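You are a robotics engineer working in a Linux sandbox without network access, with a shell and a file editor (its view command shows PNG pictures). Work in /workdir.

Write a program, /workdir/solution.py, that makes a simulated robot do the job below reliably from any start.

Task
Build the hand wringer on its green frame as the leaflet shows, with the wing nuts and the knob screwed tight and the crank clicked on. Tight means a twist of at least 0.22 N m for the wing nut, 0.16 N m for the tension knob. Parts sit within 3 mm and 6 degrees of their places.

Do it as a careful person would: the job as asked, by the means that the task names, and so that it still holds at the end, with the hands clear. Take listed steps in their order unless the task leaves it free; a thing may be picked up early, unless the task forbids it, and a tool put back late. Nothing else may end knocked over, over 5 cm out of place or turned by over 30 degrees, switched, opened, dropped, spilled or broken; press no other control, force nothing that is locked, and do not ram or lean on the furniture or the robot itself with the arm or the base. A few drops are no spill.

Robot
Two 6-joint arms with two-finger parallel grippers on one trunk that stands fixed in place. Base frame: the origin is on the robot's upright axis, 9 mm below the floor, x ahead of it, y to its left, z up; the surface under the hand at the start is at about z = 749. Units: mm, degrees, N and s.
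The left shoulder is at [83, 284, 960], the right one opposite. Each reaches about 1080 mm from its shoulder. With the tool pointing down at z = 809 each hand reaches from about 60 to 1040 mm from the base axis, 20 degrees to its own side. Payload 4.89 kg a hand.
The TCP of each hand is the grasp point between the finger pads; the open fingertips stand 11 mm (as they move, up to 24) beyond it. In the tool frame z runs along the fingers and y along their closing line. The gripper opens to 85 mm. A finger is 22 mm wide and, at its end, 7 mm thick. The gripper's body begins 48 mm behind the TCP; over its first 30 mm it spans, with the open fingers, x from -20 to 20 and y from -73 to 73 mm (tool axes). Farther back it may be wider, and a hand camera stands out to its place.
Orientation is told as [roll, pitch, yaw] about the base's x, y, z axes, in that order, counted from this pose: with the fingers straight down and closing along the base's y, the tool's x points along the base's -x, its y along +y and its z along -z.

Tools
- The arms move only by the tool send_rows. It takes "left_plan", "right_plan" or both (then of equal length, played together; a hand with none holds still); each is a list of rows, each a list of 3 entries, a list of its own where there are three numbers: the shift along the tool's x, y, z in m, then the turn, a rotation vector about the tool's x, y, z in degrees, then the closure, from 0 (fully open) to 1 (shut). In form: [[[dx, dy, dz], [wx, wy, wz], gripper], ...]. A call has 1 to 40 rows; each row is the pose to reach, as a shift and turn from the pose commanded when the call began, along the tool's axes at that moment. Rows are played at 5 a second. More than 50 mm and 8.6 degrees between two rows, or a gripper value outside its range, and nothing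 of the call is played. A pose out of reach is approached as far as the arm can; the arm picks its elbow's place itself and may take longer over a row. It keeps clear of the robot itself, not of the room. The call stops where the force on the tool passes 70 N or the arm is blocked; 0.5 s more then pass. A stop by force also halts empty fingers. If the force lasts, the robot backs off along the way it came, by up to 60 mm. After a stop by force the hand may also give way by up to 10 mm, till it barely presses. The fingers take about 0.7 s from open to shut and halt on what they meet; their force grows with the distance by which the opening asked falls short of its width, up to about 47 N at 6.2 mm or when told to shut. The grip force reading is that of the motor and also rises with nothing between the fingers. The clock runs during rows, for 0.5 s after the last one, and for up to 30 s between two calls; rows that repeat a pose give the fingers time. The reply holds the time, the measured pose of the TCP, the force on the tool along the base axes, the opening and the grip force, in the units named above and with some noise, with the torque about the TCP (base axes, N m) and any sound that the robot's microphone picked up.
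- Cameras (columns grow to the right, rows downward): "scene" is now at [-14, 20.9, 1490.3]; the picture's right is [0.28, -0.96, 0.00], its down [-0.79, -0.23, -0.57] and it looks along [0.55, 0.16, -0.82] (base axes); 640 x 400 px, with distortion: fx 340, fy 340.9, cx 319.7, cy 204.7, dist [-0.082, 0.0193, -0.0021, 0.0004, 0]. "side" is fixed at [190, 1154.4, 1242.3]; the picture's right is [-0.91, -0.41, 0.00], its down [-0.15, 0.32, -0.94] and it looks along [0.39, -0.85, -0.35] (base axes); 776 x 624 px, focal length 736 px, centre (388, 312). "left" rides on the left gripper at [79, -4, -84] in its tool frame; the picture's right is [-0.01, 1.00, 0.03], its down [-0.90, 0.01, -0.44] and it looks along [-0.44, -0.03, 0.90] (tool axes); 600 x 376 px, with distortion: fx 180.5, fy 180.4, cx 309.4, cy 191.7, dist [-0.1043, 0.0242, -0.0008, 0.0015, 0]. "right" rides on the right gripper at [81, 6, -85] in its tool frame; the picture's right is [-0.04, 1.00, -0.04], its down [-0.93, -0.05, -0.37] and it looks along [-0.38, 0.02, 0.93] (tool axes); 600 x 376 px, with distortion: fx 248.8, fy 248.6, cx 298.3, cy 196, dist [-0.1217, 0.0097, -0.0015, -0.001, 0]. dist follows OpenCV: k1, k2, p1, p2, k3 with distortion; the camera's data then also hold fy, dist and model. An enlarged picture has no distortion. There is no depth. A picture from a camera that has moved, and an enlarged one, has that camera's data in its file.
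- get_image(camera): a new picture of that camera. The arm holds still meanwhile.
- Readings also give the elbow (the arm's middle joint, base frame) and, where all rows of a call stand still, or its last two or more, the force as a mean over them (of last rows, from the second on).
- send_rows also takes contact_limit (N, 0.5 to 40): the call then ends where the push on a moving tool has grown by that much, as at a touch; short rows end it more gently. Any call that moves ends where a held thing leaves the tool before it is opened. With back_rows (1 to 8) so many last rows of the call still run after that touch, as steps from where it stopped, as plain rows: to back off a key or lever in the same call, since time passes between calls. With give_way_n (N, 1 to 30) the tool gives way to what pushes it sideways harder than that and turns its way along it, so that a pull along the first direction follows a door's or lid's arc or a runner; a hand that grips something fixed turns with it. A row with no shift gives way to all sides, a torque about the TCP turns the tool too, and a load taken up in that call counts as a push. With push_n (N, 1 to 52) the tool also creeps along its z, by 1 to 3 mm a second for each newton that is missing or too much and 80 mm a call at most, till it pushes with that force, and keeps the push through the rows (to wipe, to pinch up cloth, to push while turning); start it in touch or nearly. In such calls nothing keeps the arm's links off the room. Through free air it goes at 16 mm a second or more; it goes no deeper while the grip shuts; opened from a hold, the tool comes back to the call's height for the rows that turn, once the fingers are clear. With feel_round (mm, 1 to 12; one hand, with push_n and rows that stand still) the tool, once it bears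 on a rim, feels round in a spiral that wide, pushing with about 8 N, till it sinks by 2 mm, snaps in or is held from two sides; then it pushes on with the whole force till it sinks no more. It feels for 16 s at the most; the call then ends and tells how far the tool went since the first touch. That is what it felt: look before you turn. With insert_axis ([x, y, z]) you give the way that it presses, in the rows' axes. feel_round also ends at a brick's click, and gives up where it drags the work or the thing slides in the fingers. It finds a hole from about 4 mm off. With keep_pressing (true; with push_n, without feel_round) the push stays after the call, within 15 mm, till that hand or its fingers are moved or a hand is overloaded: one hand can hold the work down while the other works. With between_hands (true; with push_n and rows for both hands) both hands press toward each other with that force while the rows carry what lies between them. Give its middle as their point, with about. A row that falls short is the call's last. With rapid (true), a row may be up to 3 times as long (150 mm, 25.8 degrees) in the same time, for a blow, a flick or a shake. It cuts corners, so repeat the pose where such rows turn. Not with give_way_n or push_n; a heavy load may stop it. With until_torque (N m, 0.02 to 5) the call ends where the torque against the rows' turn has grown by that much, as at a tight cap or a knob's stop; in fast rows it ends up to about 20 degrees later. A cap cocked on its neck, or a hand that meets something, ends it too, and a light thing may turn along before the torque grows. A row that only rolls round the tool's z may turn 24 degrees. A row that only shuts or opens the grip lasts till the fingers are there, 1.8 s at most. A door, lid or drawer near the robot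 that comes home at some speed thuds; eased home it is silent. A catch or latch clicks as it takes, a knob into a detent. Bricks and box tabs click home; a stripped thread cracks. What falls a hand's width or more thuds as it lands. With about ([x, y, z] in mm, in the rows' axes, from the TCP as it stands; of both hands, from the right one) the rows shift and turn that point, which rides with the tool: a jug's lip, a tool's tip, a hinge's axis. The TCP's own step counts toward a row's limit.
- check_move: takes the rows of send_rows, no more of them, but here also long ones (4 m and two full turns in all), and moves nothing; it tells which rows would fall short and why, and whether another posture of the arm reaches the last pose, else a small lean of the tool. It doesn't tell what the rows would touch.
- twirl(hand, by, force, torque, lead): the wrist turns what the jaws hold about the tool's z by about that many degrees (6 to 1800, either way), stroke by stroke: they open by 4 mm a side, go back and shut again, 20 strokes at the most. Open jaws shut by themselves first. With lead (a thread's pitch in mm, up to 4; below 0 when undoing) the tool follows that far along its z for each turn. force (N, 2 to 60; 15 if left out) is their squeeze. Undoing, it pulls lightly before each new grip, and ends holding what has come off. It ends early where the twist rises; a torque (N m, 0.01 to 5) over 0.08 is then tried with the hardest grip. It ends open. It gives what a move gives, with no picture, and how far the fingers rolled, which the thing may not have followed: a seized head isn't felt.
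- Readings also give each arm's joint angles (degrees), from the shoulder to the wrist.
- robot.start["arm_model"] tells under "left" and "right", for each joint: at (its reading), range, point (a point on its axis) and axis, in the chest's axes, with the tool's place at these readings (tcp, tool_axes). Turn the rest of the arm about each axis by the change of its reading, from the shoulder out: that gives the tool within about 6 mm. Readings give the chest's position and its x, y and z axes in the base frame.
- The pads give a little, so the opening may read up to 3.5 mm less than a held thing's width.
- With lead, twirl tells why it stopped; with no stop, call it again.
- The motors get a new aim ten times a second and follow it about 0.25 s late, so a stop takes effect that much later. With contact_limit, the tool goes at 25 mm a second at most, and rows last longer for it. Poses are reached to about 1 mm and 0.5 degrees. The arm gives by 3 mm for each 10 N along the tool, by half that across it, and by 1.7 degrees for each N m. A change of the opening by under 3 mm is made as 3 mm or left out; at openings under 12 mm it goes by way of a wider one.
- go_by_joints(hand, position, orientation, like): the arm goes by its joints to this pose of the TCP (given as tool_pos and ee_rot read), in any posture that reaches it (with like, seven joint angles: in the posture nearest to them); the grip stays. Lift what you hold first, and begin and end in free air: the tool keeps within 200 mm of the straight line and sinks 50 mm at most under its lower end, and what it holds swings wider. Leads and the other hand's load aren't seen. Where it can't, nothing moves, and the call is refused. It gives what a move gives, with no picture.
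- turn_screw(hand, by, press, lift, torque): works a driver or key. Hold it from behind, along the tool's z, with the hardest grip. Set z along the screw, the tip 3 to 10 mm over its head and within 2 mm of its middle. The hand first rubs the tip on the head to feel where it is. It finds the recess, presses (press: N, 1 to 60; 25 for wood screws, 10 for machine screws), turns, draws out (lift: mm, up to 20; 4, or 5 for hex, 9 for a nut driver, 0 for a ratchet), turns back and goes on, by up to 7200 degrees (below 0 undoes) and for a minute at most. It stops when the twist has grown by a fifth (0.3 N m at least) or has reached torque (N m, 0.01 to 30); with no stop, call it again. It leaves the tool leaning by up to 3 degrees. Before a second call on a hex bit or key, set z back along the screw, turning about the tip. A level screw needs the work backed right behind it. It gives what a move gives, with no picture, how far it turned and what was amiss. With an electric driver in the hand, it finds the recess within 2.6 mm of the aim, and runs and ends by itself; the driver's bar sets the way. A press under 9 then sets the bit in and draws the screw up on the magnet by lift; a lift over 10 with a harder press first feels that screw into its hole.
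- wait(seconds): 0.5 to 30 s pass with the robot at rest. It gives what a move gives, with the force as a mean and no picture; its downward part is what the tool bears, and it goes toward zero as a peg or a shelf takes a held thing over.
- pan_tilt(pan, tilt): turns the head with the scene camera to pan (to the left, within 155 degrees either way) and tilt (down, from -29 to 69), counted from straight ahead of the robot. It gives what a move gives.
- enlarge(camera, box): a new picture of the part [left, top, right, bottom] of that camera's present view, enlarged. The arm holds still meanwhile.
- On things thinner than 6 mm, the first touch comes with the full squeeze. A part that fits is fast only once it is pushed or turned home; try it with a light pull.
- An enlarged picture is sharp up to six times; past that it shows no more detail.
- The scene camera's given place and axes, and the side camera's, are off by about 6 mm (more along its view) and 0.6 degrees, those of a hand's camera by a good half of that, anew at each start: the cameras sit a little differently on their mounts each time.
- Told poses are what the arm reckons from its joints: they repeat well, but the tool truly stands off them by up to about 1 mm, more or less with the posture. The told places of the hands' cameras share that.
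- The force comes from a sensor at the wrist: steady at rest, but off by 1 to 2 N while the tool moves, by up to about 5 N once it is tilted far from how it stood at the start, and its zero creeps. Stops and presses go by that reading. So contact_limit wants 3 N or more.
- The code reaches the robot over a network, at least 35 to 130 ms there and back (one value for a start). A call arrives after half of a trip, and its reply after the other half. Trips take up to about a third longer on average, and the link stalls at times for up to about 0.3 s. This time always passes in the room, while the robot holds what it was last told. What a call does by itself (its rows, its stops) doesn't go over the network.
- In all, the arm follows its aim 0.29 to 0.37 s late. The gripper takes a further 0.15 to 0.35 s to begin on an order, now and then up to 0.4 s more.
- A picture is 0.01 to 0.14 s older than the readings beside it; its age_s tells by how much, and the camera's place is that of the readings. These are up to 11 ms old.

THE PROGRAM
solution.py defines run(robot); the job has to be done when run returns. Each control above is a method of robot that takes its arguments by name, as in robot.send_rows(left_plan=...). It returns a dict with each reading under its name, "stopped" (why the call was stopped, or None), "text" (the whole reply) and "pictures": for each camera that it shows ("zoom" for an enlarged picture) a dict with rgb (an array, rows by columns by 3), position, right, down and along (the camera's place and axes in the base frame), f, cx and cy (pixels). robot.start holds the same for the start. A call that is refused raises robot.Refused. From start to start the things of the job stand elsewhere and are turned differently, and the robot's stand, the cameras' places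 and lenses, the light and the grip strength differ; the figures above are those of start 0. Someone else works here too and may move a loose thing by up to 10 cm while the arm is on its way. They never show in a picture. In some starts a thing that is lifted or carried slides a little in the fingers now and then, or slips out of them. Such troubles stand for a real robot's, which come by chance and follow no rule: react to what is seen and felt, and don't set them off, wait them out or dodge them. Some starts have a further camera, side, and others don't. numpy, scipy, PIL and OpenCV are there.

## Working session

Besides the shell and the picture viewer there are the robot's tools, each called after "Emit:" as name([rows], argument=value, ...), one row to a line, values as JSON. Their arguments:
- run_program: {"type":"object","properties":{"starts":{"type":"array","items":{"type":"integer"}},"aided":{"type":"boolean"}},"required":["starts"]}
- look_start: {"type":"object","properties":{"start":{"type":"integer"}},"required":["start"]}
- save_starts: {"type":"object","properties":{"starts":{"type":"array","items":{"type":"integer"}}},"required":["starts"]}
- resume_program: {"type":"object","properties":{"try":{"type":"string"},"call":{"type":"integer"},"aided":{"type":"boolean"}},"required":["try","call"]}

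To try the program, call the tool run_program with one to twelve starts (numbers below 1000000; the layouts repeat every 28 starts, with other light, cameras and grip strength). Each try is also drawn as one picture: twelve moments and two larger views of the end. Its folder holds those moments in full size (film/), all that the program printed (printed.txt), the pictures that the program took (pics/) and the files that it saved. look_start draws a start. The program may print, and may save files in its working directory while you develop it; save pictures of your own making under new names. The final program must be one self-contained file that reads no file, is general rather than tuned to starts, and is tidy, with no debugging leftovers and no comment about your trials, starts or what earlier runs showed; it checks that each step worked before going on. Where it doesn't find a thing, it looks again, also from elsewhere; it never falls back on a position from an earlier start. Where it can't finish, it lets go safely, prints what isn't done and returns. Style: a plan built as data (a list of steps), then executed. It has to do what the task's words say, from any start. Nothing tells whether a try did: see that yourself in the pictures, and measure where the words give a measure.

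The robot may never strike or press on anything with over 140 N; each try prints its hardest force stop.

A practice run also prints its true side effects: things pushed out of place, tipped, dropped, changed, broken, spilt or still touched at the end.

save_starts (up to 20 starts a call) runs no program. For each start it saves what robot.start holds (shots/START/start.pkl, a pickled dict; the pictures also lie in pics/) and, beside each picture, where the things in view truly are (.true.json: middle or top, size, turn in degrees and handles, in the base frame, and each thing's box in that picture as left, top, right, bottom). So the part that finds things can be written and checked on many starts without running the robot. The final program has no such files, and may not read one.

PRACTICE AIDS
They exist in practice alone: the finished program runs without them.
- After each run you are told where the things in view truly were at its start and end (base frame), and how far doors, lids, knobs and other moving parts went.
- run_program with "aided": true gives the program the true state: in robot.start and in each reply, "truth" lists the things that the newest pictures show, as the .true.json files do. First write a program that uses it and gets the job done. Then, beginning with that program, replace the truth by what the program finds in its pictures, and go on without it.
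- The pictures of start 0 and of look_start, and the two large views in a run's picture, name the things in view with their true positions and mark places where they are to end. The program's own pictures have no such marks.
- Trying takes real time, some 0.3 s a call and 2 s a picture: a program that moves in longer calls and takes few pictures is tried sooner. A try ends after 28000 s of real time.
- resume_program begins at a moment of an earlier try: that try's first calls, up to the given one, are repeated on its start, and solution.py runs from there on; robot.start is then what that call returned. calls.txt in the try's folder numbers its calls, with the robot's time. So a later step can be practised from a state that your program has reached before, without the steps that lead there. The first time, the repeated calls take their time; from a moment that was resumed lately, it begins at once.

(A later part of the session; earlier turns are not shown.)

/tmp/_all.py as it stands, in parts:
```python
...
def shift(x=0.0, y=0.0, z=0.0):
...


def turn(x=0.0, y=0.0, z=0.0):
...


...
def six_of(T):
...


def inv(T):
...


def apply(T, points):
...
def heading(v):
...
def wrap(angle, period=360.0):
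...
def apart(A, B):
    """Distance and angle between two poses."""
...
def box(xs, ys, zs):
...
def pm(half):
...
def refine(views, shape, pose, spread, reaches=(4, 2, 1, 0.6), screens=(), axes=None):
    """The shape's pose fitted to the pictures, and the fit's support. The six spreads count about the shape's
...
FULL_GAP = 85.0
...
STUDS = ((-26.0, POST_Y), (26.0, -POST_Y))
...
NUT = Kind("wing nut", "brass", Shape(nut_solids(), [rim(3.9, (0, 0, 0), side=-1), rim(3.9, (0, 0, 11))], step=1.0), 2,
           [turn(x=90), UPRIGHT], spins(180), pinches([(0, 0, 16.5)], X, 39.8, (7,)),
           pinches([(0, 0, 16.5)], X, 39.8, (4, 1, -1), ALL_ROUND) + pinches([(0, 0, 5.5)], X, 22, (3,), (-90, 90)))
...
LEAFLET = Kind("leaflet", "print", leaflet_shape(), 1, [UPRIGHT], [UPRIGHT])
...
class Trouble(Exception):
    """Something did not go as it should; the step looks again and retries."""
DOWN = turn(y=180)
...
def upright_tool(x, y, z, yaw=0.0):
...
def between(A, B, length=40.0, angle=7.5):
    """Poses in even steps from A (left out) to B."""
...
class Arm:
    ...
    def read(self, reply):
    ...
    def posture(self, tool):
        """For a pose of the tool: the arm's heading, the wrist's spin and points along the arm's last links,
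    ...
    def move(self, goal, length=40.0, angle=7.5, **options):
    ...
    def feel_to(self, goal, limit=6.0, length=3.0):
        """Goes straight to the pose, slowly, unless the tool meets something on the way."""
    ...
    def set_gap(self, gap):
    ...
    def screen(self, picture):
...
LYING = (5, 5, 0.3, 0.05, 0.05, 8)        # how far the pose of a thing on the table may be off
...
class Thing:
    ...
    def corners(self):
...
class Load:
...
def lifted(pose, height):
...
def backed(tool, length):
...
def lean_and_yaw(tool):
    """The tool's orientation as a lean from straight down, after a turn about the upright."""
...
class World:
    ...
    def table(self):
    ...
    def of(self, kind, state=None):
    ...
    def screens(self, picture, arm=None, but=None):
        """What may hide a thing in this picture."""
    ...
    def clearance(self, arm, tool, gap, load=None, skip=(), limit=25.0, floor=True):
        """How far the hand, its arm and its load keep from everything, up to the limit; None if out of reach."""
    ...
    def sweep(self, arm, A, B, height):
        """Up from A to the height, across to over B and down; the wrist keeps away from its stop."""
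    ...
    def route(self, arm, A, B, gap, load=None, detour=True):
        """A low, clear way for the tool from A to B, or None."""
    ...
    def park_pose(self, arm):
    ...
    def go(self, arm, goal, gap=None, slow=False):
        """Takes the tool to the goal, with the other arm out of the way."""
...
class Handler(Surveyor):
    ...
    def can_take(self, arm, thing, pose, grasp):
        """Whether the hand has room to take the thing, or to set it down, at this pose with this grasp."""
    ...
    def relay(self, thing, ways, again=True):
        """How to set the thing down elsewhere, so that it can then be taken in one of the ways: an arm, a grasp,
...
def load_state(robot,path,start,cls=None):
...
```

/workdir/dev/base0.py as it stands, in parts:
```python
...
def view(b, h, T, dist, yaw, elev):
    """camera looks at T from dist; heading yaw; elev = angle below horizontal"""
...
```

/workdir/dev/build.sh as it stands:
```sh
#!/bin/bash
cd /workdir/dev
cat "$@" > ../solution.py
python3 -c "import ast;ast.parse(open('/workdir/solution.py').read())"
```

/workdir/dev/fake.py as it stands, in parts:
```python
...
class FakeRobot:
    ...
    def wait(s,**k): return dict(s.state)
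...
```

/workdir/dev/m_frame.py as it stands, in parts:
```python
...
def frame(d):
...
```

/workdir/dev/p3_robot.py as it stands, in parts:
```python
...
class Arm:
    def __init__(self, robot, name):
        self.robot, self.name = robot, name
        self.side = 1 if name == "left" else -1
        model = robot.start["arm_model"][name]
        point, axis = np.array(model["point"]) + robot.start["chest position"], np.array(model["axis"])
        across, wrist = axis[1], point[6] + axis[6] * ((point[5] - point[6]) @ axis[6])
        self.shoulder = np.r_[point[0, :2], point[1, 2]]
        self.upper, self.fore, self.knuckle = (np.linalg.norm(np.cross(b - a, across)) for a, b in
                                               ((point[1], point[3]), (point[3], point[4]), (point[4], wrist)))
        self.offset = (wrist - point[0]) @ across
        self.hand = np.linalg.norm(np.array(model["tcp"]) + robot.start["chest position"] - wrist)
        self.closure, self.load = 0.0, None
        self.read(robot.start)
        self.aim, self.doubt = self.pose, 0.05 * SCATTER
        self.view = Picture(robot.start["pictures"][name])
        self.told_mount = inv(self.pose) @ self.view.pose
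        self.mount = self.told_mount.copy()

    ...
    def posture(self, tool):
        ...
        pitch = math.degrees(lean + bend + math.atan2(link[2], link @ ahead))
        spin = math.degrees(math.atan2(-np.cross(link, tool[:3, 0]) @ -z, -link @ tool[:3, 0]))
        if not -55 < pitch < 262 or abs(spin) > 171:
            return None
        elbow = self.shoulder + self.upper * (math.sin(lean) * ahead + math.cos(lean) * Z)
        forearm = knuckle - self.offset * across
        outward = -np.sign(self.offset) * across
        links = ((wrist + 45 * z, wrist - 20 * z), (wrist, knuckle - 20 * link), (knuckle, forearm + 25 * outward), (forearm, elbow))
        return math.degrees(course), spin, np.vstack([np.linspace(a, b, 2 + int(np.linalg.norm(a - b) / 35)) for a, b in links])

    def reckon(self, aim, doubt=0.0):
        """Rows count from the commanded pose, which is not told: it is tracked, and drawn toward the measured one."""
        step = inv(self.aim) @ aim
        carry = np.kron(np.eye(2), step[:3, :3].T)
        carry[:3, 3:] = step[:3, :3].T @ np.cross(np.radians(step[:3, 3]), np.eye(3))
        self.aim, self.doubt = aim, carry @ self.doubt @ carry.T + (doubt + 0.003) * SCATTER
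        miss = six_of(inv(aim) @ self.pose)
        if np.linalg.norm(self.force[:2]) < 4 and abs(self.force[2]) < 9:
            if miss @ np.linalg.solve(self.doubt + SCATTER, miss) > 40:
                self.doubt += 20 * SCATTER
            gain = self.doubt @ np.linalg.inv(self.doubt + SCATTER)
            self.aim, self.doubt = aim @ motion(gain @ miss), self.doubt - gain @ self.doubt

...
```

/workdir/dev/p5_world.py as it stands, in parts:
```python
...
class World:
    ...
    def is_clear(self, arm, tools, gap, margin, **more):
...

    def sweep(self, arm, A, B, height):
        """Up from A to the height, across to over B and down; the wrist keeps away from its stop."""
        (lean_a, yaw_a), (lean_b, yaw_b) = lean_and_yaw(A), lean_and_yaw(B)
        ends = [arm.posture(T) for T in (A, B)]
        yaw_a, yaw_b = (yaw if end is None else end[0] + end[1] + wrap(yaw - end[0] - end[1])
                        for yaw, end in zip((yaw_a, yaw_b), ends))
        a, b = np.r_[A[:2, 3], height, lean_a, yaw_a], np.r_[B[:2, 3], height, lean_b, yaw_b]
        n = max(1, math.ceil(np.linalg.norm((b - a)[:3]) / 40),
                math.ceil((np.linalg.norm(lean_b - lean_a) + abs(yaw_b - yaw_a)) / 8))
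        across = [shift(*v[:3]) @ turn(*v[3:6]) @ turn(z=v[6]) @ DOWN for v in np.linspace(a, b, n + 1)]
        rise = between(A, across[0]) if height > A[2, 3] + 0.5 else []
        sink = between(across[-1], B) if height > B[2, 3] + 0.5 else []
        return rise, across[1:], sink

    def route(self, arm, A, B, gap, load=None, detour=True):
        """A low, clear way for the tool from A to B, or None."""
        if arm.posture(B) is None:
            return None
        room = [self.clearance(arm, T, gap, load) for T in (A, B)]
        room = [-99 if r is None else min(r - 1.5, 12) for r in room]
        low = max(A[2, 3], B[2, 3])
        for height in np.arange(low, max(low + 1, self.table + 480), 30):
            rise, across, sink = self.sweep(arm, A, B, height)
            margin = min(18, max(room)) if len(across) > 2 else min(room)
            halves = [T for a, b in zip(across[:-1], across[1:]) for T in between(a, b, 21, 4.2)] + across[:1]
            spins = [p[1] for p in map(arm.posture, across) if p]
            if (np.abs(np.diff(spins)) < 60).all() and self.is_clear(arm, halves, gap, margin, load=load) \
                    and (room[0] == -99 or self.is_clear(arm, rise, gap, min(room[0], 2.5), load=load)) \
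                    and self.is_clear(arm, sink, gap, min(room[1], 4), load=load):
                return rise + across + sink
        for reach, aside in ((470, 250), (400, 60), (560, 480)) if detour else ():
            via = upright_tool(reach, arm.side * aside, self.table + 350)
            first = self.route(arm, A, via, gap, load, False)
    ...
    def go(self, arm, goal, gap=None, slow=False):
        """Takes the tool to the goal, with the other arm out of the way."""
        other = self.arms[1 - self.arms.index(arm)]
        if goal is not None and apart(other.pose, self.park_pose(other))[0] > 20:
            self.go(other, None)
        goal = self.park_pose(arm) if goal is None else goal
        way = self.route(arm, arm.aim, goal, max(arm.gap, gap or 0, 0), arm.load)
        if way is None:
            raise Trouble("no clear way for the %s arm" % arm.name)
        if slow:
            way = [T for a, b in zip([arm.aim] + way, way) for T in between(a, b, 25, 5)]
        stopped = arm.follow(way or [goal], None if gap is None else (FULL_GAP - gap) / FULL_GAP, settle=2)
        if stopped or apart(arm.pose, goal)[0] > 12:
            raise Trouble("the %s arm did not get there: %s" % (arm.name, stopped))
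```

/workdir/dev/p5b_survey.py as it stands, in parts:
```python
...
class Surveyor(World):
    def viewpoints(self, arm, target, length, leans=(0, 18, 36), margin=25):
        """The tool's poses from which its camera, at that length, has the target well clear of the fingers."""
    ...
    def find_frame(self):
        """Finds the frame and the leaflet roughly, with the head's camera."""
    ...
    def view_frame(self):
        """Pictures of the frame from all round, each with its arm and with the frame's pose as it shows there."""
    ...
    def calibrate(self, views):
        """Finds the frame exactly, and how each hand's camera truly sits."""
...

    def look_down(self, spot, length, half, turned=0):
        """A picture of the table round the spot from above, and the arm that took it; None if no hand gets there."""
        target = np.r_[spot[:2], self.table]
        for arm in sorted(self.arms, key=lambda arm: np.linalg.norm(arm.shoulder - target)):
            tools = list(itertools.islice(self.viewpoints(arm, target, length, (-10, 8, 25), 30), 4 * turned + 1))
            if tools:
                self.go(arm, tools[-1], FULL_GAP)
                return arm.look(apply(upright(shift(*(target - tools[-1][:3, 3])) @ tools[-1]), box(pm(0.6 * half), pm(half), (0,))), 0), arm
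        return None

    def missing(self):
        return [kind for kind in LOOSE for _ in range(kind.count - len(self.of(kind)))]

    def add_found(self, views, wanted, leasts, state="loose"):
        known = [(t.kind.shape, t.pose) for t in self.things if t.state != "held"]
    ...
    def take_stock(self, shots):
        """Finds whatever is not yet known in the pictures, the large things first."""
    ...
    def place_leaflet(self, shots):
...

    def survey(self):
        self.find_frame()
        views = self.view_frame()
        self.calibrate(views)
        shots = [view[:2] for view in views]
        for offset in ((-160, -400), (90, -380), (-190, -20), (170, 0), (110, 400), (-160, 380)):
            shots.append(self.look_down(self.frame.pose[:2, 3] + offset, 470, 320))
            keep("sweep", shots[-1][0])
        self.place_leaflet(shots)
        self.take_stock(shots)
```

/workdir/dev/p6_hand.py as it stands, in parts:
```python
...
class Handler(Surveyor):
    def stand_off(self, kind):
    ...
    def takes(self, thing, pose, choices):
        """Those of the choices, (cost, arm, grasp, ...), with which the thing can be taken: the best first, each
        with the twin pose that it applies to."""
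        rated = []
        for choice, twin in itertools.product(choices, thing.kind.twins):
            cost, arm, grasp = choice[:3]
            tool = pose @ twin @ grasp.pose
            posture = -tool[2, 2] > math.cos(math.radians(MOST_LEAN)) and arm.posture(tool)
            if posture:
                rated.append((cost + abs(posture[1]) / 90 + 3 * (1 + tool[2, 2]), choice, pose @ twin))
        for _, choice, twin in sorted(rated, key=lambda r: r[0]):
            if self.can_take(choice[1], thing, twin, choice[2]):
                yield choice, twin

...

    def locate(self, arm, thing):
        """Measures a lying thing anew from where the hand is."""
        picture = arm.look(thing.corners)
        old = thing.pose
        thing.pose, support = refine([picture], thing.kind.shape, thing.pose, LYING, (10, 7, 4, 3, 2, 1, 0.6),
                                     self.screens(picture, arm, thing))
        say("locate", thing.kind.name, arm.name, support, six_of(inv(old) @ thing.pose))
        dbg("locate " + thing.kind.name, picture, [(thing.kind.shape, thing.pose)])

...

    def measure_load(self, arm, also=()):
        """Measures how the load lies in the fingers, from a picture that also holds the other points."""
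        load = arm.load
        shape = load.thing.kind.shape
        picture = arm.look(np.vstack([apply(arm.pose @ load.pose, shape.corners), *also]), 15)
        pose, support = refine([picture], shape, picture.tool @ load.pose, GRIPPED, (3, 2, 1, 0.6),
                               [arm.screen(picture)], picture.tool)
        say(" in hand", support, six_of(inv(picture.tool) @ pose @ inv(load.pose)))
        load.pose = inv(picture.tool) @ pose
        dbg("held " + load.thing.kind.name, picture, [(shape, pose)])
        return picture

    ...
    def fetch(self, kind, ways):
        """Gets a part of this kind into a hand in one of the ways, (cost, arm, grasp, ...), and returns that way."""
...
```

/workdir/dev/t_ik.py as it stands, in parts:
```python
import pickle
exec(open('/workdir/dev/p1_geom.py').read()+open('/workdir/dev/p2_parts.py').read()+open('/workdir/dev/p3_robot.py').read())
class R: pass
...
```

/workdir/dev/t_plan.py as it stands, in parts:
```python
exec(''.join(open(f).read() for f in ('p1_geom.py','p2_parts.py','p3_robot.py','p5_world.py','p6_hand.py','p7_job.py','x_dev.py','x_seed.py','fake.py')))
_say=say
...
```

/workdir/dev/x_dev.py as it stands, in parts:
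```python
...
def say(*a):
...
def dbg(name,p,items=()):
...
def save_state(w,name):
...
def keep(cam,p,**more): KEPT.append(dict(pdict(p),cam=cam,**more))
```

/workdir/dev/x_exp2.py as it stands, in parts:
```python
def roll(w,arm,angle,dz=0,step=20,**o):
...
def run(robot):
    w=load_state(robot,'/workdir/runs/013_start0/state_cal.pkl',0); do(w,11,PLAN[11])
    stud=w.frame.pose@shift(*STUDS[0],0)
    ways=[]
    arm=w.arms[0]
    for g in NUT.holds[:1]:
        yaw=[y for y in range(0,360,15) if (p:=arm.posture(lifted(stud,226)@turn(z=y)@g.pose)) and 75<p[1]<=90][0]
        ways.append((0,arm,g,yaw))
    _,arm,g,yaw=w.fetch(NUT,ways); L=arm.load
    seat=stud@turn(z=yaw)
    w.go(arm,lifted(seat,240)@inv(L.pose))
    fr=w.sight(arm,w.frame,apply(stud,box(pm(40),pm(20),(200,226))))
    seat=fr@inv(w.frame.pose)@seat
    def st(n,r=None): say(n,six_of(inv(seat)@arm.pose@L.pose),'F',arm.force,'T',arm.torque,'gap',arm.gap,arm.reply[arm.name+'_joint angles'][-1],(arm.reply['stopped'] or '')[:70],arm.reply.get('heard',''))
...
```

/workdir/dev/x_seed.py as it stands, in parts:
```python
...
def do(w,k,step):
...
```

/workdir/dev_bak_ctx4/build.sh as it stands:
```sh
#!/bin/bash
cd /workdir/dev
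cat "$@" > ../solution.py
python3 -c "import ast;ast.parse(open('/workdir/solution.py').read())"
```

```bash
cd /workdir/dev; python3 - <<'E'
s=open('p5b_survey.py').read()
old=s[s.index("    def survey(self):"):]
new='''    def scan_table(self, turned=0):
        offsets = ((-160, -400), (90, -380), (-190, -20), (170, 0), (110, 400), (-160, 380))
        return [shot for offset in offsets for shot in self.look_down(self.frame.pose[:2, 3] + offset, 470 - 70 * turned, 320, turned)]

    def survey(self):
        self.find_frame()
        views = self.view_frame()
        self.calibrate(views)
        shots = [view[:2] for view in views] + self.scan_table()
        self.place_leaflet(shots)
        self.take_stock(shots)
        if self.missing():
            self.take_stock(self.scan_table(1))
        self.area = np.vstack([thing.corners[:, :2] for thing in self.things if thing.kind is not LEAFLET])
        say("survey", [(t.kind.name, round(t.score, 2)) for t in self.things if getattr(t, "score", 1) < 0.5], [k.name for k in self.missing()])

    def find_again(self, thing):
        """Looks for a thing that is not where it was: round that place first, then all over the table."""
        self.things.remove(thing)
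        count = len(self.of(thing.kind))
        half = thing.kind.shape.radius + 120
        for look in (lambda: self.look_down(thing.centre, 2 * half + 30, 1.6 * half),
                     lambda: self.look_down(thing.centre, 440, 400, 1), self.scan_table, lambda: self.scan_table(1)):
            self.take_stock(look())
            if len(self.of(thing.kind)) > count:
                say("found again", thing.kind.name, self.of(thing.kind)[-1].score, six_of(inv(thing.pose) @ self.of(thing.kind)[-1].pose))
                return
'''
s=s.replace(old,new)
old=s[s.index("    def look_down("):s.index("    def missing(")]
new='''    def look_down(self, spot, length, half, turned=0):
        """A picture of the table round the spot from above, with the arm that took it, if a hand gets there."""
        target = np.r_[spot[:2], self.table]
        for arm in sorted(self.arms, key=lambda arm: np.linalg.norm(arm.shoulder - target)):
            tools = list(itertools.islice(self.viewpoints(arm, target, length, (-10, 8, 25), 30), 4 * turned + 1))
            if tools and not arm.load and self.route(arm, arm.aim, tools[-1], FULL_GAP):
                self.go(arm, tools[-1], FULL_GAP)
                patch = shift(*target) @ turn(z=heading(tools[-1][:3, 0]))
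                picture = arm.look(apply(patch, box(pm(0.6 * half), pm(half), (0,))), 0)
                keep("sweep", picture)
                return [(picture, arm)]
        return []

'''
s=s.replace(old,new)
open('p5b_survey.py','w').write(s)

s=open('p6_hand.py').read()
old=s[s.index("    def locate("):s.index("    def measure_load(")]
new='''    def locate(self, arm, thing, reaches=(10, 7, 4, 3, 2, 1, 0.6)):
        """Measures a lying thing anew from where the hand is; returns whether it is there."""
        picture = arm.look(thing.corners)
        pose, support = refine([picture], thing.kind.shape, thing.pose, LYING, reaches, self.screens(picture, arm, thing))
        say(" locate", thing.kind.name, arm.name, support, six_of(inv(thing.pose) @ pose))
        dbg("locate " + thing.kind.name, picture, [(thing.kind.shape, pose)])
        if support < 0.5:
            return False
        thing.pose = pose
        return True

    def pick(self, arm, thing, grasp):
        self.go(arm, backed(thing.pose @ grasp.pose, self.stand_off(thing.kind)), grasp.opening)
        if not self.locate(arm, thing):
            thing.state = "lost"
            raise Trouble("the %s is not where it was" % thing.kind.name)
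        tool = thing.pose @ grasp.pose
        stopped = arm.move(backed(tool, 42)) or arm.feel_to(tool, 7, 5)
        if not stopped:
            arm.set_gap(0)
        say(" grip", stopped, arm.gap, grasp.width, six_of(inv(tool) @ arm.pose), arm.force)
        if stopped or abs(arm.gap - grasp.width) > 4 or not self.locate(arm, thing, (3, 2, 1, 0.6)):
            thing.state = "lost"
            arm.set_gap(max(grasp.opening, arm.gap + 5))
            arm.move(backed(tool, 70), 20)
            raise Trouble("the fingers did not close on the " + thing.kind.name)
        arm.load, thing.state = Load(thing, grasp, inv(arm.pose) @ thing.pose), "held"
        stopped = arm.move(lifted(arm.aim, 45), 15)
        say(" lifted", stopped, arm.gap, arm.force, arm.torque)
        if stopped:
            raise Trouble("the %s did not come up: %s" % (thing.kind.name, stopped))

'''
s=s.replace(old,new)
s+='''
    def recover(self):
        """Brings what is known in line with what is there, after some trouble."""
        for arm in self.arms:
            if arm.load:
                arm.read(self.robot.wait(seconds=1.0))
                if abs(arm.gap - arm.load.grasp.width) > 4 or arm.lost_load:
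                    thing, pose = arm.load.thing, arm.pose @ arm.load.pose
                    thing.pose, thing.state, arm.load = lifted(pose, self.table - pose[2, 3]), "lost", None
        for thing in [thing for thing in self.things if thing.state == "lost"]:
            self.find_again(thing)
'''
s=s.replace(" or arm.lost_load","")
open('p6_hand.py','w').write(s)

s=open('x_seed.py').read()
s=s[:s.index('def do(')]+'''def do(w,k,f):
    for attempt in range(4):
        try:
            r=getattr(w,f.skill)(f) if isinstance(f,Step) else f(); break
        except Trouble as e:
            say('TROUBLE',e,[(a.gap,a.reply.get('heard')) for a in w.arms]); w.recover()
            if attempt==3 or any(a.load for a in w.arms): raise
    save_state(w,str(k)); return r
'''
open('x_seed.py','w').write(s)
s=open('x_exp2.py').read()
s=s.replace("_,arm,g,yaw=w.fetch(NUT,ways)","_,arm,g,yaw=do(w,'f',lambda:w.fetch(NUT,ways))")
open('x_exp2.py','w').write(s)
E
./build.sh $(cat PARTS) x_dev.py x_seed.py x_exp2.py
```

```text
(no output)
```

Emit:
resume_program(try="013_start0", call=18)

```text
start 0: the program crashed; ended at 93 s after 25 calls; force stops 0; side effects: none; picture: runs/021_start0/film.png
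truly, at the start (base frame, mm): drip pan middle [509.0, 210.0, 760.0], turned -100.0 degrees; pale bearing block middle [497.0, 344.0, 761.0], turned -136.0 degrees; dark bearing block middle [507.0, 478.0, 766.0], turned 172.0 degrees; coil spring middle [351.0, 46.0, 763.0], turned -152.0 degrees; feed board middle [596.0, -159.0, 755.0], turned -10.0 degrees; pale bearing block middle [546.0, 84.0, 761.0], turned 33.0 degrees; dark bearing block middle [657.0, -34.0, 766.0], turned 129.0 degrees; coil spring middle [432.0, 54.0, 763.0], turned -59.0 degrees; feed board middle [526.0, -272.0, 755.0], turned 21.0 degrees; grey roller middle [727.0, 588.0, 780.0], turned 103.0 degrees; white roller middle [699.0, 664.0, 780.0], turned 103.0 degrees; pressure bar middle [812.0, 331.0, 755.0], turned 156.0 degrees; top bridge middle [398.0, 227.0, 759.0], turned -95.0 degrees; gear guard middle [552.0, 415.0, 803.0], turned -83.0 degrees; wing nut middle [448.0, -109.0, 758.0], turned -13.0 degrees; wing nut middle [327.0, -303.0, 758.0], turned 42.0 degrees
truly, at the end (base frame, mm): drip pan middle [509.0, 210.0, 760.0], turned -100.0 degrees; pale bearing block middle [497.0, 344.0, 761.0], turned -136.0 degrees; dark bearing block middle [507.0, 478.0, 766.0], turned 172.0 degrees; coil spring middle [351.0, 46.0, 763.0], turned -152.0 degrees; feed board middle [596.0, -159.0, 755.0], turned -10.0 degrees; pale bearing block middle [546.0, 84.0, 761.0], turned 33.0 degrees; dark bearing block middle [657.0, -34.0, 766.0], turned 129.0 degrees; coil spring middle [432.0, 54.0, 763.0], turned -59.0 degrees; feed board middle [526.0, -272.0, 755.0], turned 21.0 degrees; grey roller middle [727.0, 588.0, 780.0], turned 103.0 degrees; white roller middle [699.0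, 664.0, 780.0], turned 103.0 degrees; pressure bar middle [812.0, 331.0, 755.0], turned 156.0 degrees; top bridge middle [620.0, 218.0, 957.0], turned -96.0 degrees; gear guard middle [552.0, 415.0, 803.0], turned -83.0 degrees; wing nut middle [443.0, -19.0, 758.0], turned 98.0 degrees; wing nut middle [327.0, -303.0, 758.0], turned 42.0 degrees
-0.2  0.6  8.2] [0.1  0.38 0.08]
 let go 40.7 None []
 seated 0.84 [-0.18  0.1   0.18  0.01  0.09  0.03]
STATE 11 call 36
relay wing nut left 39.8 5.0 [372.53 208.97 748.88   0.     0.   150.  ]
 locate wing nut left 0.95 [-0.24 -0.26 -0.17 -0.    0.3  -0.  ]
 grip None 0.0 39.8 [ 0.12 -0.35 -0.48 -0.07  0.    0.06] [-1.4 -1.1  0.4]
TROUBLE the fingers did not close on the wing nut [(53.6, None), (85.1, None)]
Traceback (most recent call last):
  File "solution.py", line 1534, in do
    r=getattr(w,f.skill)(f) if isinstance(f,Step) else f(); break
                                                       ~^^
  File "solution.py", line 1555, in <lambda>
    _,arm,g,yaw=do(w,'f',lambda:w.fetch(NUT,ways)); L=arm.load
                                ~~~~~~~^^^^^^^^^^
  File "solution.py", line 1376, in fetch
    self.pick(arm, thing, grasp)
    ~~~~~~~~~^^^^^^^^^^^^^^^^^^^
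  File "solution.py", line 1325, in pick
    raise Trouble("the fingers did not close on the " + thing.kind.name)
<run_path>.Trouble: the fingers did not close on the wing nut

During handling of the above exception, another exception occurred:

Traceback (most recent call last):
  File "solution.py", line 1555, in run
    _,arm,g,yaw=do(w,'f',lambda:w.fetch(NUT,ways)); L=arm.load
                ~~^^^^^^^^^^^^^^^^^^^^^^^^^^^^^^^^
  File "solution.py", line 1536, in do
    say('TROUBLE',e,[(a.gap,a.reply.get('heard')) for a in w.arms]); w.recover()
                                                                     ~~~~~~~~~^^
  File "solution.py", line 1392, in recover
    self.find_again(thing)
    ~~~~~~~~~~~~~~~^^^^^^^
  File "solution.py", line 1218, in find_again
    self.take_stock(look())
                    ~~~~^^
  File "solution.py", line 1216, in <lambda>
    for look in (lambda: self.look_down(thing.centre, 2 * half + 30, 1.6 * half),
                         ~~~~~~~~~~~~~~^^^^^^^^^^^^^^^^^^^^^^^^^^^^^^^^^^^^^^^^^
  File "solution.py", line 1148, in look_down
    self.go(arm, tools[-1], FULL_GAP)
    ~~~~~~~^^^^^^^^^^^^^^^^^^^^^^^^^^
  File "solution.py", line 1033, in go
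    self.go(other, None)
    ~~~~~~~^^^^^^^^^^^^^
  File "solution.py", line 1037, in go
    raise Trouble("no clear way for the %s arm" % arm.name)
<run_path>.Trouble: no clear way for the left arm
```

```bash
cd /workdir/dev; cat > t_route.py <<'E'
exec(open('lib.py').read()); exec(open('fake.py').read())
r=FakeRobot(0); w=load_state(r,'/workdir/runs/021_start0/state_11.pkl',0)
stud=w.frame.pose@shift(*STUDS[0],0); arm=w.arms[0]
ways=[(0,arm,NUT.holds[0],0)]
t=w.of(NUT)[0]; arm,g,t.pose,rest=w.relay(t,ways)
A=backed(t.pose@g.pose,70); say(six_of(A),lean_and_yaw(A),arm.posture(A)[:2],w.clearance(arm,A,53))
B=w.park_pose(arm)
for B in [B]+[upright_tool(reach, arm.side * aside, w.table + 350) for reach, aside in ((470, 250), (400, 60), (560, 480))]:
  for h in (B[2,3],):
    rise,across,sink=w.sweep(arm,A,B,h)
    say([None if (c:=w.clearance(arm,T,53)) is None else round(c) for T in rise],[None if (c:=w.clearance(arm,T,53)) is None else round(c) for T in across])
E
python3 t_route.py
```

```text
[ 431.78 -179.24  824.63 -113.48  -90.27  -47.01] (array([ 43.85, -10.12,   0.  ]), -103.0) (-57.247917855137146, -35.97658005765989) 20.62
[25, 25, 25, 25, 25, 25, None, None] [25, 25, 25, 25, 25, 25, 25, 25, 25, 25, 25, 25, 25, 25, 25, 25, 25, 25, 25, 25, 25, 25, 25, 25, 25]
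[25, 25, 25, 25, 25, None, None] [25, 25, 25, 25, 25, 25, 25, 25, 25, 25, 25, 25, 25, 25, 25, 25, 25, 25, 25]
[25, 25, 25, 25, 25, None, None] [25, 25, 25, 25, 25, 25, 25, 25, 25, 25, 25, 25, 25, 25, 25, 25, 25, 25, 25]
[25, 25, 25, 25, 25, None, None] [25, 25, 25, 25, 25, 25, 25, 25, 25, 25, 25, 25, 25, 25, 25, 25, 25, 25, 25]
```

```bash
cd /workdir/dev; python3 - <<'E'
s=open('p5_world.py').read()
old=s[s.index("    def sweep("):s.index("        for reach, aside in")]
new='''    def sweep(self, arm, A, B, height):
        """Up from A to the height, across to over B and down; the wrist keeps away from its stop."""
        (lean_a, yaw_a), (lean_b, yaw_b) = lean_and_yaw(A), lean_and_yaw(B)
        ends = [arm.posture(T) for T in (A, B)]
        yaw_a, yaw_b = (yaw if end is None else end[0] + end[1] + wrap(yaw - end[0] - end[1])
                        for yaw, end in zip((yaw_a, yaw_b), ends))
        a, b = np.r_[A[:2, 3], max(height, A[2, 3]), lean_a, yaw_a], np.r_[B[:2, 3], max(height, B[2, 3]), lean_b, yaw_b]
        n = max(1, math.ceil(np.linalg.norm((b - a)[:3]) / 40),
                math.ceil((np.linalg.norm(lean_b - lean_a) + abs(yaw_b - yaw_a)) / 8))
        across = [shift(*v[:3]) @ turn(*v[3:6]) @ turn(z=v[6]) @ DOWN for v in np.linspace(a, b, n + 1)]
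        rise = between(A, across[0]) if height > A[2, 3] + 0.5 else []
        sink = between(across[-1], B) if height > B[2, 3] + 0.5 else []
        return rise, across, sink

    def route(self, arm, A, B, gap, load=None, detour=True):
        """A low, clear way for the tool from A to B, or None."""
        if arm.posture(B) is None:
            return None
        room = [self.clearance(arm, T, gap, load) for T in (A, B)]
        room = [-99 if r is None else min(r - 1.5, 12) for r in room]
        low, high = sorted((A[2, 3], B[2, 3]))
        for height in np.r_[np.arange(high, max(high + 1, self.table + 480), 30), np.arange(high - 50, low - 50, -50)]:
            rise, across, sink = self.sweep(arm, A, B, height)
            margin = max(room) if len(across) > 3 else min(room)
            halves = [T for a, b in zip(across[:-1], across[1:]) for T in between(a, b, 21, 4.2)]
            postures = [arm.posture(T) for T in across[1:]]
            if all(postures) and (np.abs(np.diff([p[1] for p in postures])) < 60).all() \\
                    and (room[0] == -99 or self.is_clear(arm, rise, gap, min(room[0], 2.5), load=load)) \\
                    and self.is_clear(arm, sink, gap, min(room[1], 4), load=load) \\
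                    and self.is_clear(arm, halves[:-1], gap, margin, load=load):
                return rise + across[1:] + sink
'''
s=s.replace(old,new); open('p5_world.py','w').write(s)
E
cat >> t_route.py <<'E'
print(len(w.route(arm,A,w.park_pose(arm),53)))
E
python3 t_route.py | tail -1; ./build.sh $(cat PARTS) x_dev.py x_seed.py x_exp2.py
```

```text
31
```

Emit:
resume_program(try="013_start0", call=18)

```text
start 0: the program crashed; ended at 123 s after 37 calls; force stops 0; side effects: wj wr nut1 is still touched; picture: runs/022_start0/film.png
truly, at the start (base frame, mm): drip pan middle [509.0, 210.0, 760.0], turned -100.0 degrees; pale bearing block middle [497.0, 344.0, 761.0], turned -136.0 degrees; dark bearing block middle [507.0, 478.0, 766.0], turned 172.0 degrees; coil spring middle [351.0, 46.0, 763.0], turned -152.0 degrees; feed board middle [596.0, -159.0, 755.0], turned -10.0 degrees; pale bearing block middle [546.0, 84.0, 761.0], turned 33.0 degrees; dark bearing block middle [657.0, -34.0, 766.0], turned 129.0 degrees; coil spring middle [432.0, 54.0, 763.0], turned -59.0 degrees; feed board middle [526.0, -272.0, 755.0], turned 21.0 degrees; grey roller middle [727.0, 588.0, 780.0], turned 103.0 degrees; white roller middle [699.0, 664.0, 780.0], turned 103.0 degrees; pressure bar middle [812.0, 331.0, 755.0], turned 156.0 degrees; top bridge middle [398.0, 227.0, 759.0], turned -95.0 degrees; gear guard middle [552.0, 415.0, 803.0], turned -83.0 degrees; wing nut middle [448.0, -109.0, 758.0], turned -13.0 degrees; wing nut middle [327.0, -303.0, 758.0], turned 42.0 degrees
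truly, at the end (base frame, mm): drip pan middle [509.0, 210.0, 760.0], turned -100.0 degrees; pale bearing block middle [497.0, 344.0, 761.0], turned -136.0 degrees; dark bearing block middle [507.0, 478.0, 766.0], turned 172.0 degrees; coil spring middle [351.0, 46.0, 763.0], turned -152.0 degrees; feed board middle [596.0, -159.0, 755.0], turned -10.0 degrees; pale bearing block middle [546.0, 84.0, 761.0], turned 33.0 degrees; dark bearing block middle [657.0, -34.0, 766.0], turned 129.0 degrees; coil spring middle [432.0, 54.0, 763.0], turned -59.0 degrees; feed board middle [526.0, -272.0, 755.0], turned 21.0 degrees; grey roller middle [727.0, 588.0, 780.0], turned 103.0 degrees; white roller middle [699.0, 664.0, 780.0], turned 103.0 degrees; pressure bar middle [812.0, 331.0, 755.0], turned 156.0 degrees; top bridge middle [620.0, 219.0, 957.0], turned -97.0 degrees; gear guard middle [552.0, 415.0, 803.0], turned -83.0 degrees; wing nut middle [443.0, -19.0, 758.0], turned 98.0 degrees; wing nut middle [369.0, 161.0, 827.0], turned 31.0 degrees
7  0.    0.    0.01]
 lifted None 28.1 [-0.3 -0.6 -2.8] [ 0.09 -0.05  0.01]
== top bridge left 0.0 release at 0.0
 in hand 0.91 [-0.05 -0.32 -0.14  0.06  0.08  0.06]
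 guide 0.94 [-0.68  0.45 -0.18  0.    0.   -0.02]
 down 19 None [-0.02  0.12 19.01 -0.12  0.16 -0.09] [ 0.1 -0.9 -2.3] [ 0.12 -0.05  0.04]
 down 3.0 None [ 0.6  -0.01  3.21 -0.12  0.16 -0.19] [-0.8 -0.3 -2.6] [ 0.03 -0.13  0.01]
 down -1.5 None [ 0.16 -0.12  0.31 -0.02  0.06 -0.09] [-2.2  0.3  3.4] [-0.15 -0.2  -0.04]
 let go 40.7 None []
 seated 0.87 [-0.48  0.18  0.48  0.04  0.12 -0.07]
STATE 11 call 36
relay wing nut left 39.8 5.0 [372.53 208.97 748.88   0.     0.   150.  ]
 locate wing nut left 0.94 [-0.05 -0.36 -0.2  -0.    0.38 -0.  ]
 grip None 0.0 39.8 [ 0.09  0.3  -0.22  0.01 -0.2  -0.02] [-1.4 -1.2  0.4]
TROUBLE the fingers did not close on the wing nut [(53.6, None), (85.1, None)]
found again wing nut 0.74 [-35.35  -0.11 -71.85  -0.   107.8    0.  ]
relay wing nut right 39.8 5.0 [372.53 208.97 748.88   0.     0.    30.  ]
 locate wing nut right 0.9 [-0.59 -0.26 -0.76 -0.01 -0.8   0.  ]
 grip None 39.9 39.8 [ 0.44  0.41 -0.15  0.11  0.31 -0.  ] [0.6 1.5 2.6]
 locate wing nut right 0.92 [ 0.01 -0.14  0.27 -0.02 -0.02 -0.  ]
 lifted None 39.9 [0.3 1.9 1.2] [-0.32 -0.02  0.14]
TROUBLE the right arm did not get there: None [(53.6, None), (39.9, None)]
Traceback (most recent call last):
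  File "solution.py", line 1556, in run
    _,arm,g,yaw=do(w,'f',lambda:w.fetch(NUT,ways)); L=arm.load
                ~~^^^^^^^^^^^^^^^^^^^^^^^^^^^^^^^^
  File "solution.py", line 1535, in do
    r=getattr(w,f.skill)(f) if isinstance(f,Step) else f(); break
                                                       ~^^
  File "solution.py", line 1556, in <lambda>
    _,arm,g,yaw=do(w,'f',lambda:w.fetch(NUT,ways)); L=arm.load
                                ~~~~~~~^^^^^^^^^^
  File "solution.py", line 1378, in fetch
    self.set_down(arm, rest)
    ~~~~~~~~~~~~~^^^^^^^^^^^
  File "solution.py", line 1355, in set_down
    self.go(arm, lifted(rest, 25) @ inv(arm.load.pose))
    ~~~~~~~^^^^^^^^^^^^^^^^^^^^^^^^^^^^^^^^^^^^^^^^^^^^
  File "solution.py", line 1043, in go
    raise Trouble("the %s arm did not get there: %s" % (arm.name, stopped))
<run_path>.Trouble: the right arm did not get there: None
```

```bash
cd /workdir; ls runs/022_start0 runs/022_start0/film; tail -3 runs/022_start0/calls.txt; cd dev; cat > t_route.py <<'E'
exec(open('lib.py').read()); exec(open('fake.py').read())
r=FakeRobot(0); w=load_state(r,'/workdir/runs/021_start0/state_11.pkl',0)
arm=w.arms[1]; rest=shift(372.5,209,748.9)@turn(z=30)@NUT.faces[1]
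for g in NUT.others:
    if g.cost==5 and w.can_take(arm,w.of(NUT)[0],rest,g):
        T=lifted(rest,25)@g.pose; p=arm.posture(T); say(lean_and_yaw(T),p[:2],T[:3,3]-arm.hand*T[:3,2]); say(p[2][[0,3,7,11,-1]])
E
python3 t_route.py
```

```text
runs/022_start0:
calls.txt
d001_locate_top_bridge.png
d002_locate_top_bridge.png
d003_held_top_bridge.png
d004_seated_top_bridge.png
d005_locate_wing_nut.png
d006_locate_wing_nut.png
d007_locate_wing_nut.png
film
film.png
pics
printed.txt
solution.py
state_11.pkl

runs/022_start0/film:
00_44s.png
01_53s.png
02_59s.png
03_64s.png
04_70s.png
05_75s.png
06_89s.png
07_100s.png
08_106s.png
09_112s.png
10_118s.png
11_123s.png
53 117.9 s send_rows
54 121.5 s send_rows
55 123.0 s wait
(array([-38.97, -22.5 ,   0.  ]), -60.00000000000001) (65.15718289593667, -134.88621477454942) [278.57 371.69 978.25]
[[ 294.48  344.13  946.43]
 [ 278.57  371.69  978.25]
 [ 234.89  277.34 1038.12]
 [ 328.77  252.98 1028.14]
 [ 212.22  -90.68 1181.34]]
(array([-38.97, -22.5 ,   0.  ]), 119.99999999999999) (65.15718289593667, 45.11378522545059) [278.57 371.69 978.25]
[[ 294.48  344.13  946.43]
 [ 278.57  371.69  978.25]
 [ 234.89  277.34 1038.12]
 [ 328.77  252.98 1028.14]
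 [ 212.22  -90.68 1181.34]]
(array([38.97, 22.5 , -0.  ]), -60.00000000000001) (36.39170484152537, -99.00210760288033) [466.43  46.31 978.25]
[[ 450.52   73.87  946.43]
 [ 466.43   46.31  978.25]
 [ 370.44  -24.43  964.98]
 [ 443.06  -89.45  967.19]
 [ 280.69 -257.09 1284.51]]
```

View /workdir/runs/022_start0/film.png

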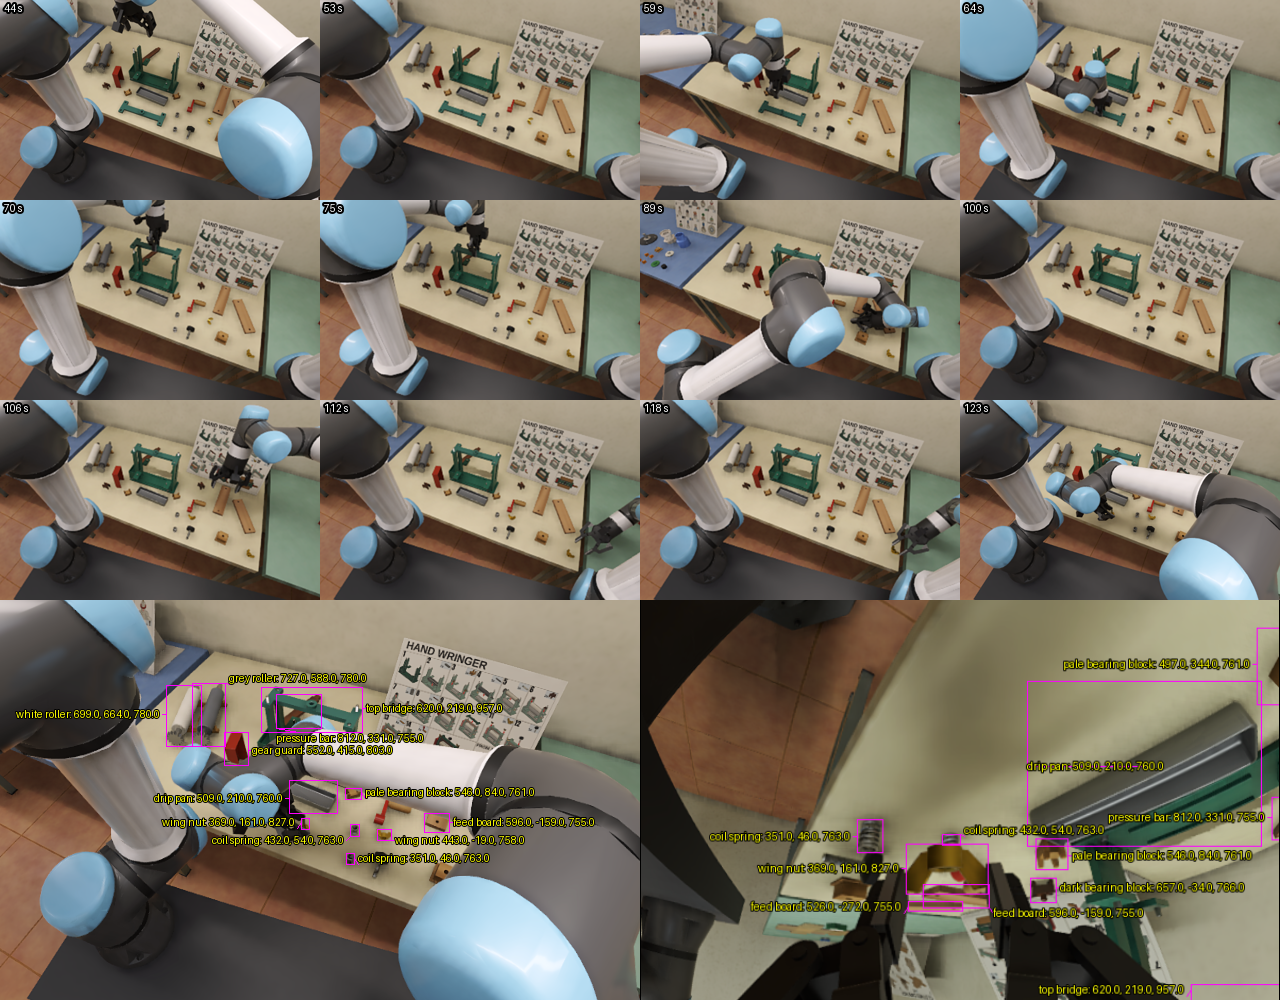

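```bash
cd /workdir/dev; python3 - <<'E'
s=open('p3_robot.py').read()
old=s[s.index("        return math.degrees(course), spin, np.vstack("):s.index("    def reckon(")]
new='''        links = np.vstack([np.linspace(a, b, 2 + int(np.linalg.norm(a - b) / 35)) for a, b in links])
        if np.linalg.norm(links[:, :2] - self.shoulder[:2] * [1, -1], axis=1).min() < 300 \\
                or any(np.linalg.norm(wrist - point) < 50 for point in self.barred):
            return None
        return math.degrees(course), spin, links

'''
s=s.replace(old,new).replace("        self.closure, self.load = 0.0, None\n","        self.closure, self.load = 0.0, None\n        self.barred = []          # places to which the wrist did not get\n")
open('p3_robot.py','w').write(s)
s=open('p5_world.py').read()
old=s[s.index("        if stopped or apart(arm.pose, goal)[0] > 12:"):]
new='''        if stopped:
            raise Trouble(stopped)
        if apart(arm.pose, goal)[0] > 8:
            arm.barred.append(backed(goal, arm.hand)[:3, 3])
            raise Trouble("the %s arm fell short" % arm.name)
'''
s=s.replace(old,new); open('p5_world.py','w').write(s)
s=open('p6_hand.py').read()
s=s.replace("rated.append((cost + abs(posture[1]) / 90 + 3 * (1 + tool[2, 2]), choice, pose @ twin))",
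 "strain = max(0, -arm.side * posture[0] - 20) / 30 + abs(posture[1]) / 90 + 3 * (1 + tool[2, 2])\n                rated.append((cost + strain, choice, pose @ twin))")
open('p6_hand.py','w').write(s)
E
./build.sh $(cat PARTS) x_dev.py x_seed.py x_exp2.py
```

```text
(no output)
```

Emit:
resume_program(try="013_start0", call=18)

```text
start 0: the program ran to its end; ended at 204 s after 77 calls; force stops 0; side effects: wj wr nut1 is still touched; picture: runs/023_start0/film.png
truly, at the start (base frame, mm): drip pan middle [509.0, 210.0, 760.0], turned -100.0 degrees; pale bearing block middle [497.0, 344.0, 761.0], turned -136.0 degrees; dark bearing block middle [507.0, 478.0, 766.0], turned 172.0 degrees; coil spring middle [351.0, 46.0, 763.0], turned -152.0 degrees; feed board middle [596.0, -159.0, 755.0], turned -10.0 degrees; pale bearing block middle [546.0, 84.0, 761.0], turned 33.0 degrees; dark bearing block middle [657.0, -34.0, 766.0], turned 129.0 degrees; coil spring middle [432.0, 54.0, 763.0], turned -59.0 degrees; feed board middle [526.0, -272.0, 755.0], turned 21.0 degrees; grey roller middle [727.0, 588.0, 780.0], turned 103.0 degrees; white roller middle [699.0, 664.0, 780.0], turned 103.0 degrees; pressure bar middle [812.0, 331.0, 755.0], turned 156.0 degrees; top bridge middle [398.0, 227.0, 759.0], turned -95.0 degrees; gear guard middle [552.0, 415.0, 803.0], turned -83.0 degrees; wing nut middle [448.0, -109.0, 758.0], turned -13.0 degrees; wing nut middle [327.0, -303.0, 758.0], turned 42.0 degrees
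truly, at the end (base frame, mm): drip pan middle [509.0, 210.0, 760.0], turned -100.0 degrees; pale bearing block middle [497.0, 344.0, 761.0], turned -136.0 degrees; dark bearing block middle [507.0, 478.0, 766.0], turned 172.0 degrees; coil spring middle [351.0, 46.0, 763.0], turned -152.0 degrees; feed board middle [596.0, -159.0, 755.0], turned -10.0 degrees; pale bearing block middle [546.0, 84.0, 761.0], turned 33.0 degrees; dark bearing block middle [657.0, -34.0, 766.0], turned 129.0 degrees; coil spring middle [432.0, 54.0, 763.0], turned -59.0 degrees; feed board middle [526.0, -272.0, 755.0], turned 21.0 degrees; grey roller middle [727.0, 588.0, 780.0], turned 103.0 degrees; white roller middle [699.0, 664.0, 780.0], turned 103.0 degrees; pressure bar middle [812.0, 331.0, 755.0], turned 156.0 degrees; top bridge middle [621.0, 219.0, 957.0], turned -96.0 degrees; gear guard middle [552.0, 415.0, 803.0], turned -83.0 degrees; wing nut middle [443.0, -19.0, 758.0], turned 98.0 degrees; wing nut middle [607.0, 326.0, 975.0], turned -5.0 degrees
l got [-0.2   0.05  1.82 -0.03  0.23  0.21] [0.9 1.2 3. ]
 let go 52.8 None []
 locate wing nut left 0.99 [ 0.2  -0.09  0.17 -0.   -0.    0.22]
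 grip None 39.9 39.8 [-0.78  0.16 -0.78 -0.1  -0.2   0.22] [-0.1 -0.7  0.6]
 locate wing nut left 0.99 [ 0.59 -0.21 -0.51 -0.01  0.01 -0.33]
 lifted None 39.9 [-0.4 -0.3 -0.3] [ 0.05 -0.06  0.  ]
STATE f call 68
 in hand 0.99 [-0.03 -0.08 -0.08  0.14 -0.25  0.32]
 guide 0.93 [-0.22 -0.13  0.11 -0.    0.01 -0.02]
above [ -0.57  -0.06 229.52  -0.06   0.16   0.06] F [-0.3 -0.4  0.6] T [ 0.07 -0.05  0.02] gap 39.9 79.6  
STATE above call 74
touch [ -0.42  -0.55 217.42  -0.06   0.16   0.06] F [0.1 0.1 0.7] T [0.03 0.04 0.03] gap 39.9 79.6 stopped in row 15 (left hand): the force on the tool changed by as muc 
push [ -0.37  -0.45 217.43  -0.06   0.06   0.06] F [-1.6  2.7  5.3] T [0.06 0.08 0.01] gap 39.9 79.6  
turn [ -0.64  -0.56 217.32  -0.19   0.32 -29.84] F [ 1.9 -0.2  4.6] T [0.09 0.   0.06] gap 39.9 49.8  
turn [ -0.7   -0.31 217.02   0.03   0.41 -59.84] F [ 1.5 -0.5  4.3] T [ 0.12 -0.04  0.05] gap 39.9 19.7  
turn [ -0.9   -0.18 216.92   0.21   0.33 -89.84] F [2.1 0.  4.2] T [ 0.1  -0.15  0.04] gap 39.9 -10.2  
turn [  -0.86   -0.22  216.82    0.19    0.49 -119.84] F [ 2.8 -3.   4.2] T [0.1  0.07 0.06] gap 39.9 -40.2  
turn [  -0.82    0.07  216.72    0.31    0.6  -149.94] F [-0.4 -3.7  4.7] T [0.08 0.06 0.07] gap 39.9 -70.4  
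turn [  -0.76    0.53  216.52    0.52    0.57 -179.84] F [-0.3 -2.9  5.1] T [0.07 0.01 0.05] gap 39.9 -100.2  
open [  -0.77    0.63  216.52    0.52    0.57 -179.84] F [-0.3 -0.2  0.6] T [ 0.04 -0.03  0.01] gap 49.8 -100.2  
shut [ -0.22   0.03 214.73   0.04   0.06  -0.04] F [ 0.2 -0.5  0.2] T [0.08 0.02 0.  ] gap 39.9 79.6  
turn [  -0.5    -0.67  213.83    0.37   -0.06 -179.74] F [-0.5 -0.5 -0.1] T [ 0.05 -0.06  0.04] gap 39.9 -100.1  
open [  -0.31   -0.56  213.82    1.15    0.26 -179.84] F [ 0.1 -0.4  0.1] T [0.06 0.01 0.01] gap 50.5 -100.2  
shut [ -0.04   0.31 213.53   0.14   0.06  -0.14] F [-0.2 -0.4  0.6] T [ 0.07 -0.03 -0.02] gap 39.9 79.5  
turn [ -0.6   -0.68 212.83  -0.37   0.06 179.96] F [-0.7 -0.3  0.5] T [ 0.07 -0.39  0.04] gap 39.9 -100.4  
open [ -0.53  -0.72 212.92  -0.53  -0.09 179.86] F [-0.1  0.   0.8] T [-0.01 -0.02  0.01] gap 50.5 -100.4  
shut [ -0.22   0.4  212.63   0.14   0.16   0.16] F [-0.2 -0.1  0.9] T [ 0.02 -0.03  0.  ] gap 39.9 79.7  
turn [ -0.77  -1.   211.93  -0.37   0.06 179.96] F [-1.   0.2  3.6] T [ 0.05 -0.21  0.04] gap 39.9 -100.3  
STATE nut3 call 95
```

```bash
cd /workdir/dev; sed -n '/found again/,/STATE f/p' ../runs/023_start0/printed.txt; cat > x_exp3.py <<'E'
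def run(robot):
    w=load_state(robot,'/workdir/runs/023_start0/state_nut3.pkl',0); arm=w.arms[0]; L=arm.load
    seat=w.frame.pose@shift(*STUDS[0],0)
    def st(n,r=None): say(n,six_of(inv(seat)@arm.pose@L.pose),'F',arm.force,'T',arm.torque,'gap',arm.gap,arm.reply[arm.name+'_joint angles'][-1],arm.reply['clock'],(arm.reply['stopped'] or '')[:170],arm.reply.get('heard',''))
    back=180
    for k in range(12):
        arm.set_gap(50)
        roll(w,arm,-back); 
        p=arm.look(apply(seat,box(pm(25),pm(25),(200,240))))
        pose,sup=refine([p],NUT.shape,seat@shift(z=213)@turn(z=heading((inv(seat)@arm.pose@L.pose)[:3,0])),(1,1,3,.1,.1,10),(4,3,2,1,.6),[arm.screen(p)])
        say('seen',sup,six_of(inv(seat)@pose))
        if k==0: dbg('nut',p,[(NUT.shape,pose)])
        arm.set_gap(0)
        r=roll(w,arm,180,dz=0.6,step=15,until_torque=0.15); st('turn')
        if r['stopped']: break
    for k in range(8):
        roll(w,arm,3); st('more')
        if arm.torque[2]>0.5: break
    arm.set_gap(50); st('open'); arm.set_gap(0); st('shut')
    for k in range(3):
        roll(w,arm,1); st('more')
    save_state(w,'nut4')
E
sed -n '1,/return r/p' x_exp2.py >> x_seed.py; ./build.sh $(cat PARTS) x_dev.py x_seed.py x_exp3.py
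```

```text
found again wing nut 0.74 [  35.25    0.42  -72.39  144.91   -0.01 -106.76]
relay wing nut right 39.8 5.0 [372.53 208.97 748.88   0.     0.     0.  ]
 locate wing nut right 1.0 [ 0.59 -0.11  0.08  0.01  0.41 -0.  ]
 grip None 39.9 39.8 [-0.3   0.13  0.24 -0.03 -0.11  0.06] [0.5 1.9 2.4]
 locate wing nut right 0.94 [-0.11  0.05  0.49 -0.06  0.62  0.  ]
 lifted None 39.9 [0.6 1.9 1.7] [-0.35 -0.03  0.14]
 in hand 0.96 [ 0.08  0.41 -0.27  0.35  0.13  0.13]
 set down stopped in row 6 (right hand): the force on the tool changed by as much as was asked; the commanded pose now lies on the row's line, as far along as the tool got [-0.2   0.05  1.82 -0.03  0.23  0.21] [0.9 1.2 3. ]
 let go 52.8 None []
 locate wing nut left 0.99 [ 0.2  -0.09  0.17 -0.   -0.    0.22]
 grip None 39.9 39.8 [-0.78  0.16 -0.78 -0.1  -0.2   0.22] [-0.1 -0.7  0.6]
 locate wing nut left 0.99 [ 0.59 -0.21 -0.51 -0.01  0.01 -0.33]
 lifted None 39.9 [-0.4 -0.3 -0.3] [ 0.05 -0.06  0.  ]
STATE f call 68
```

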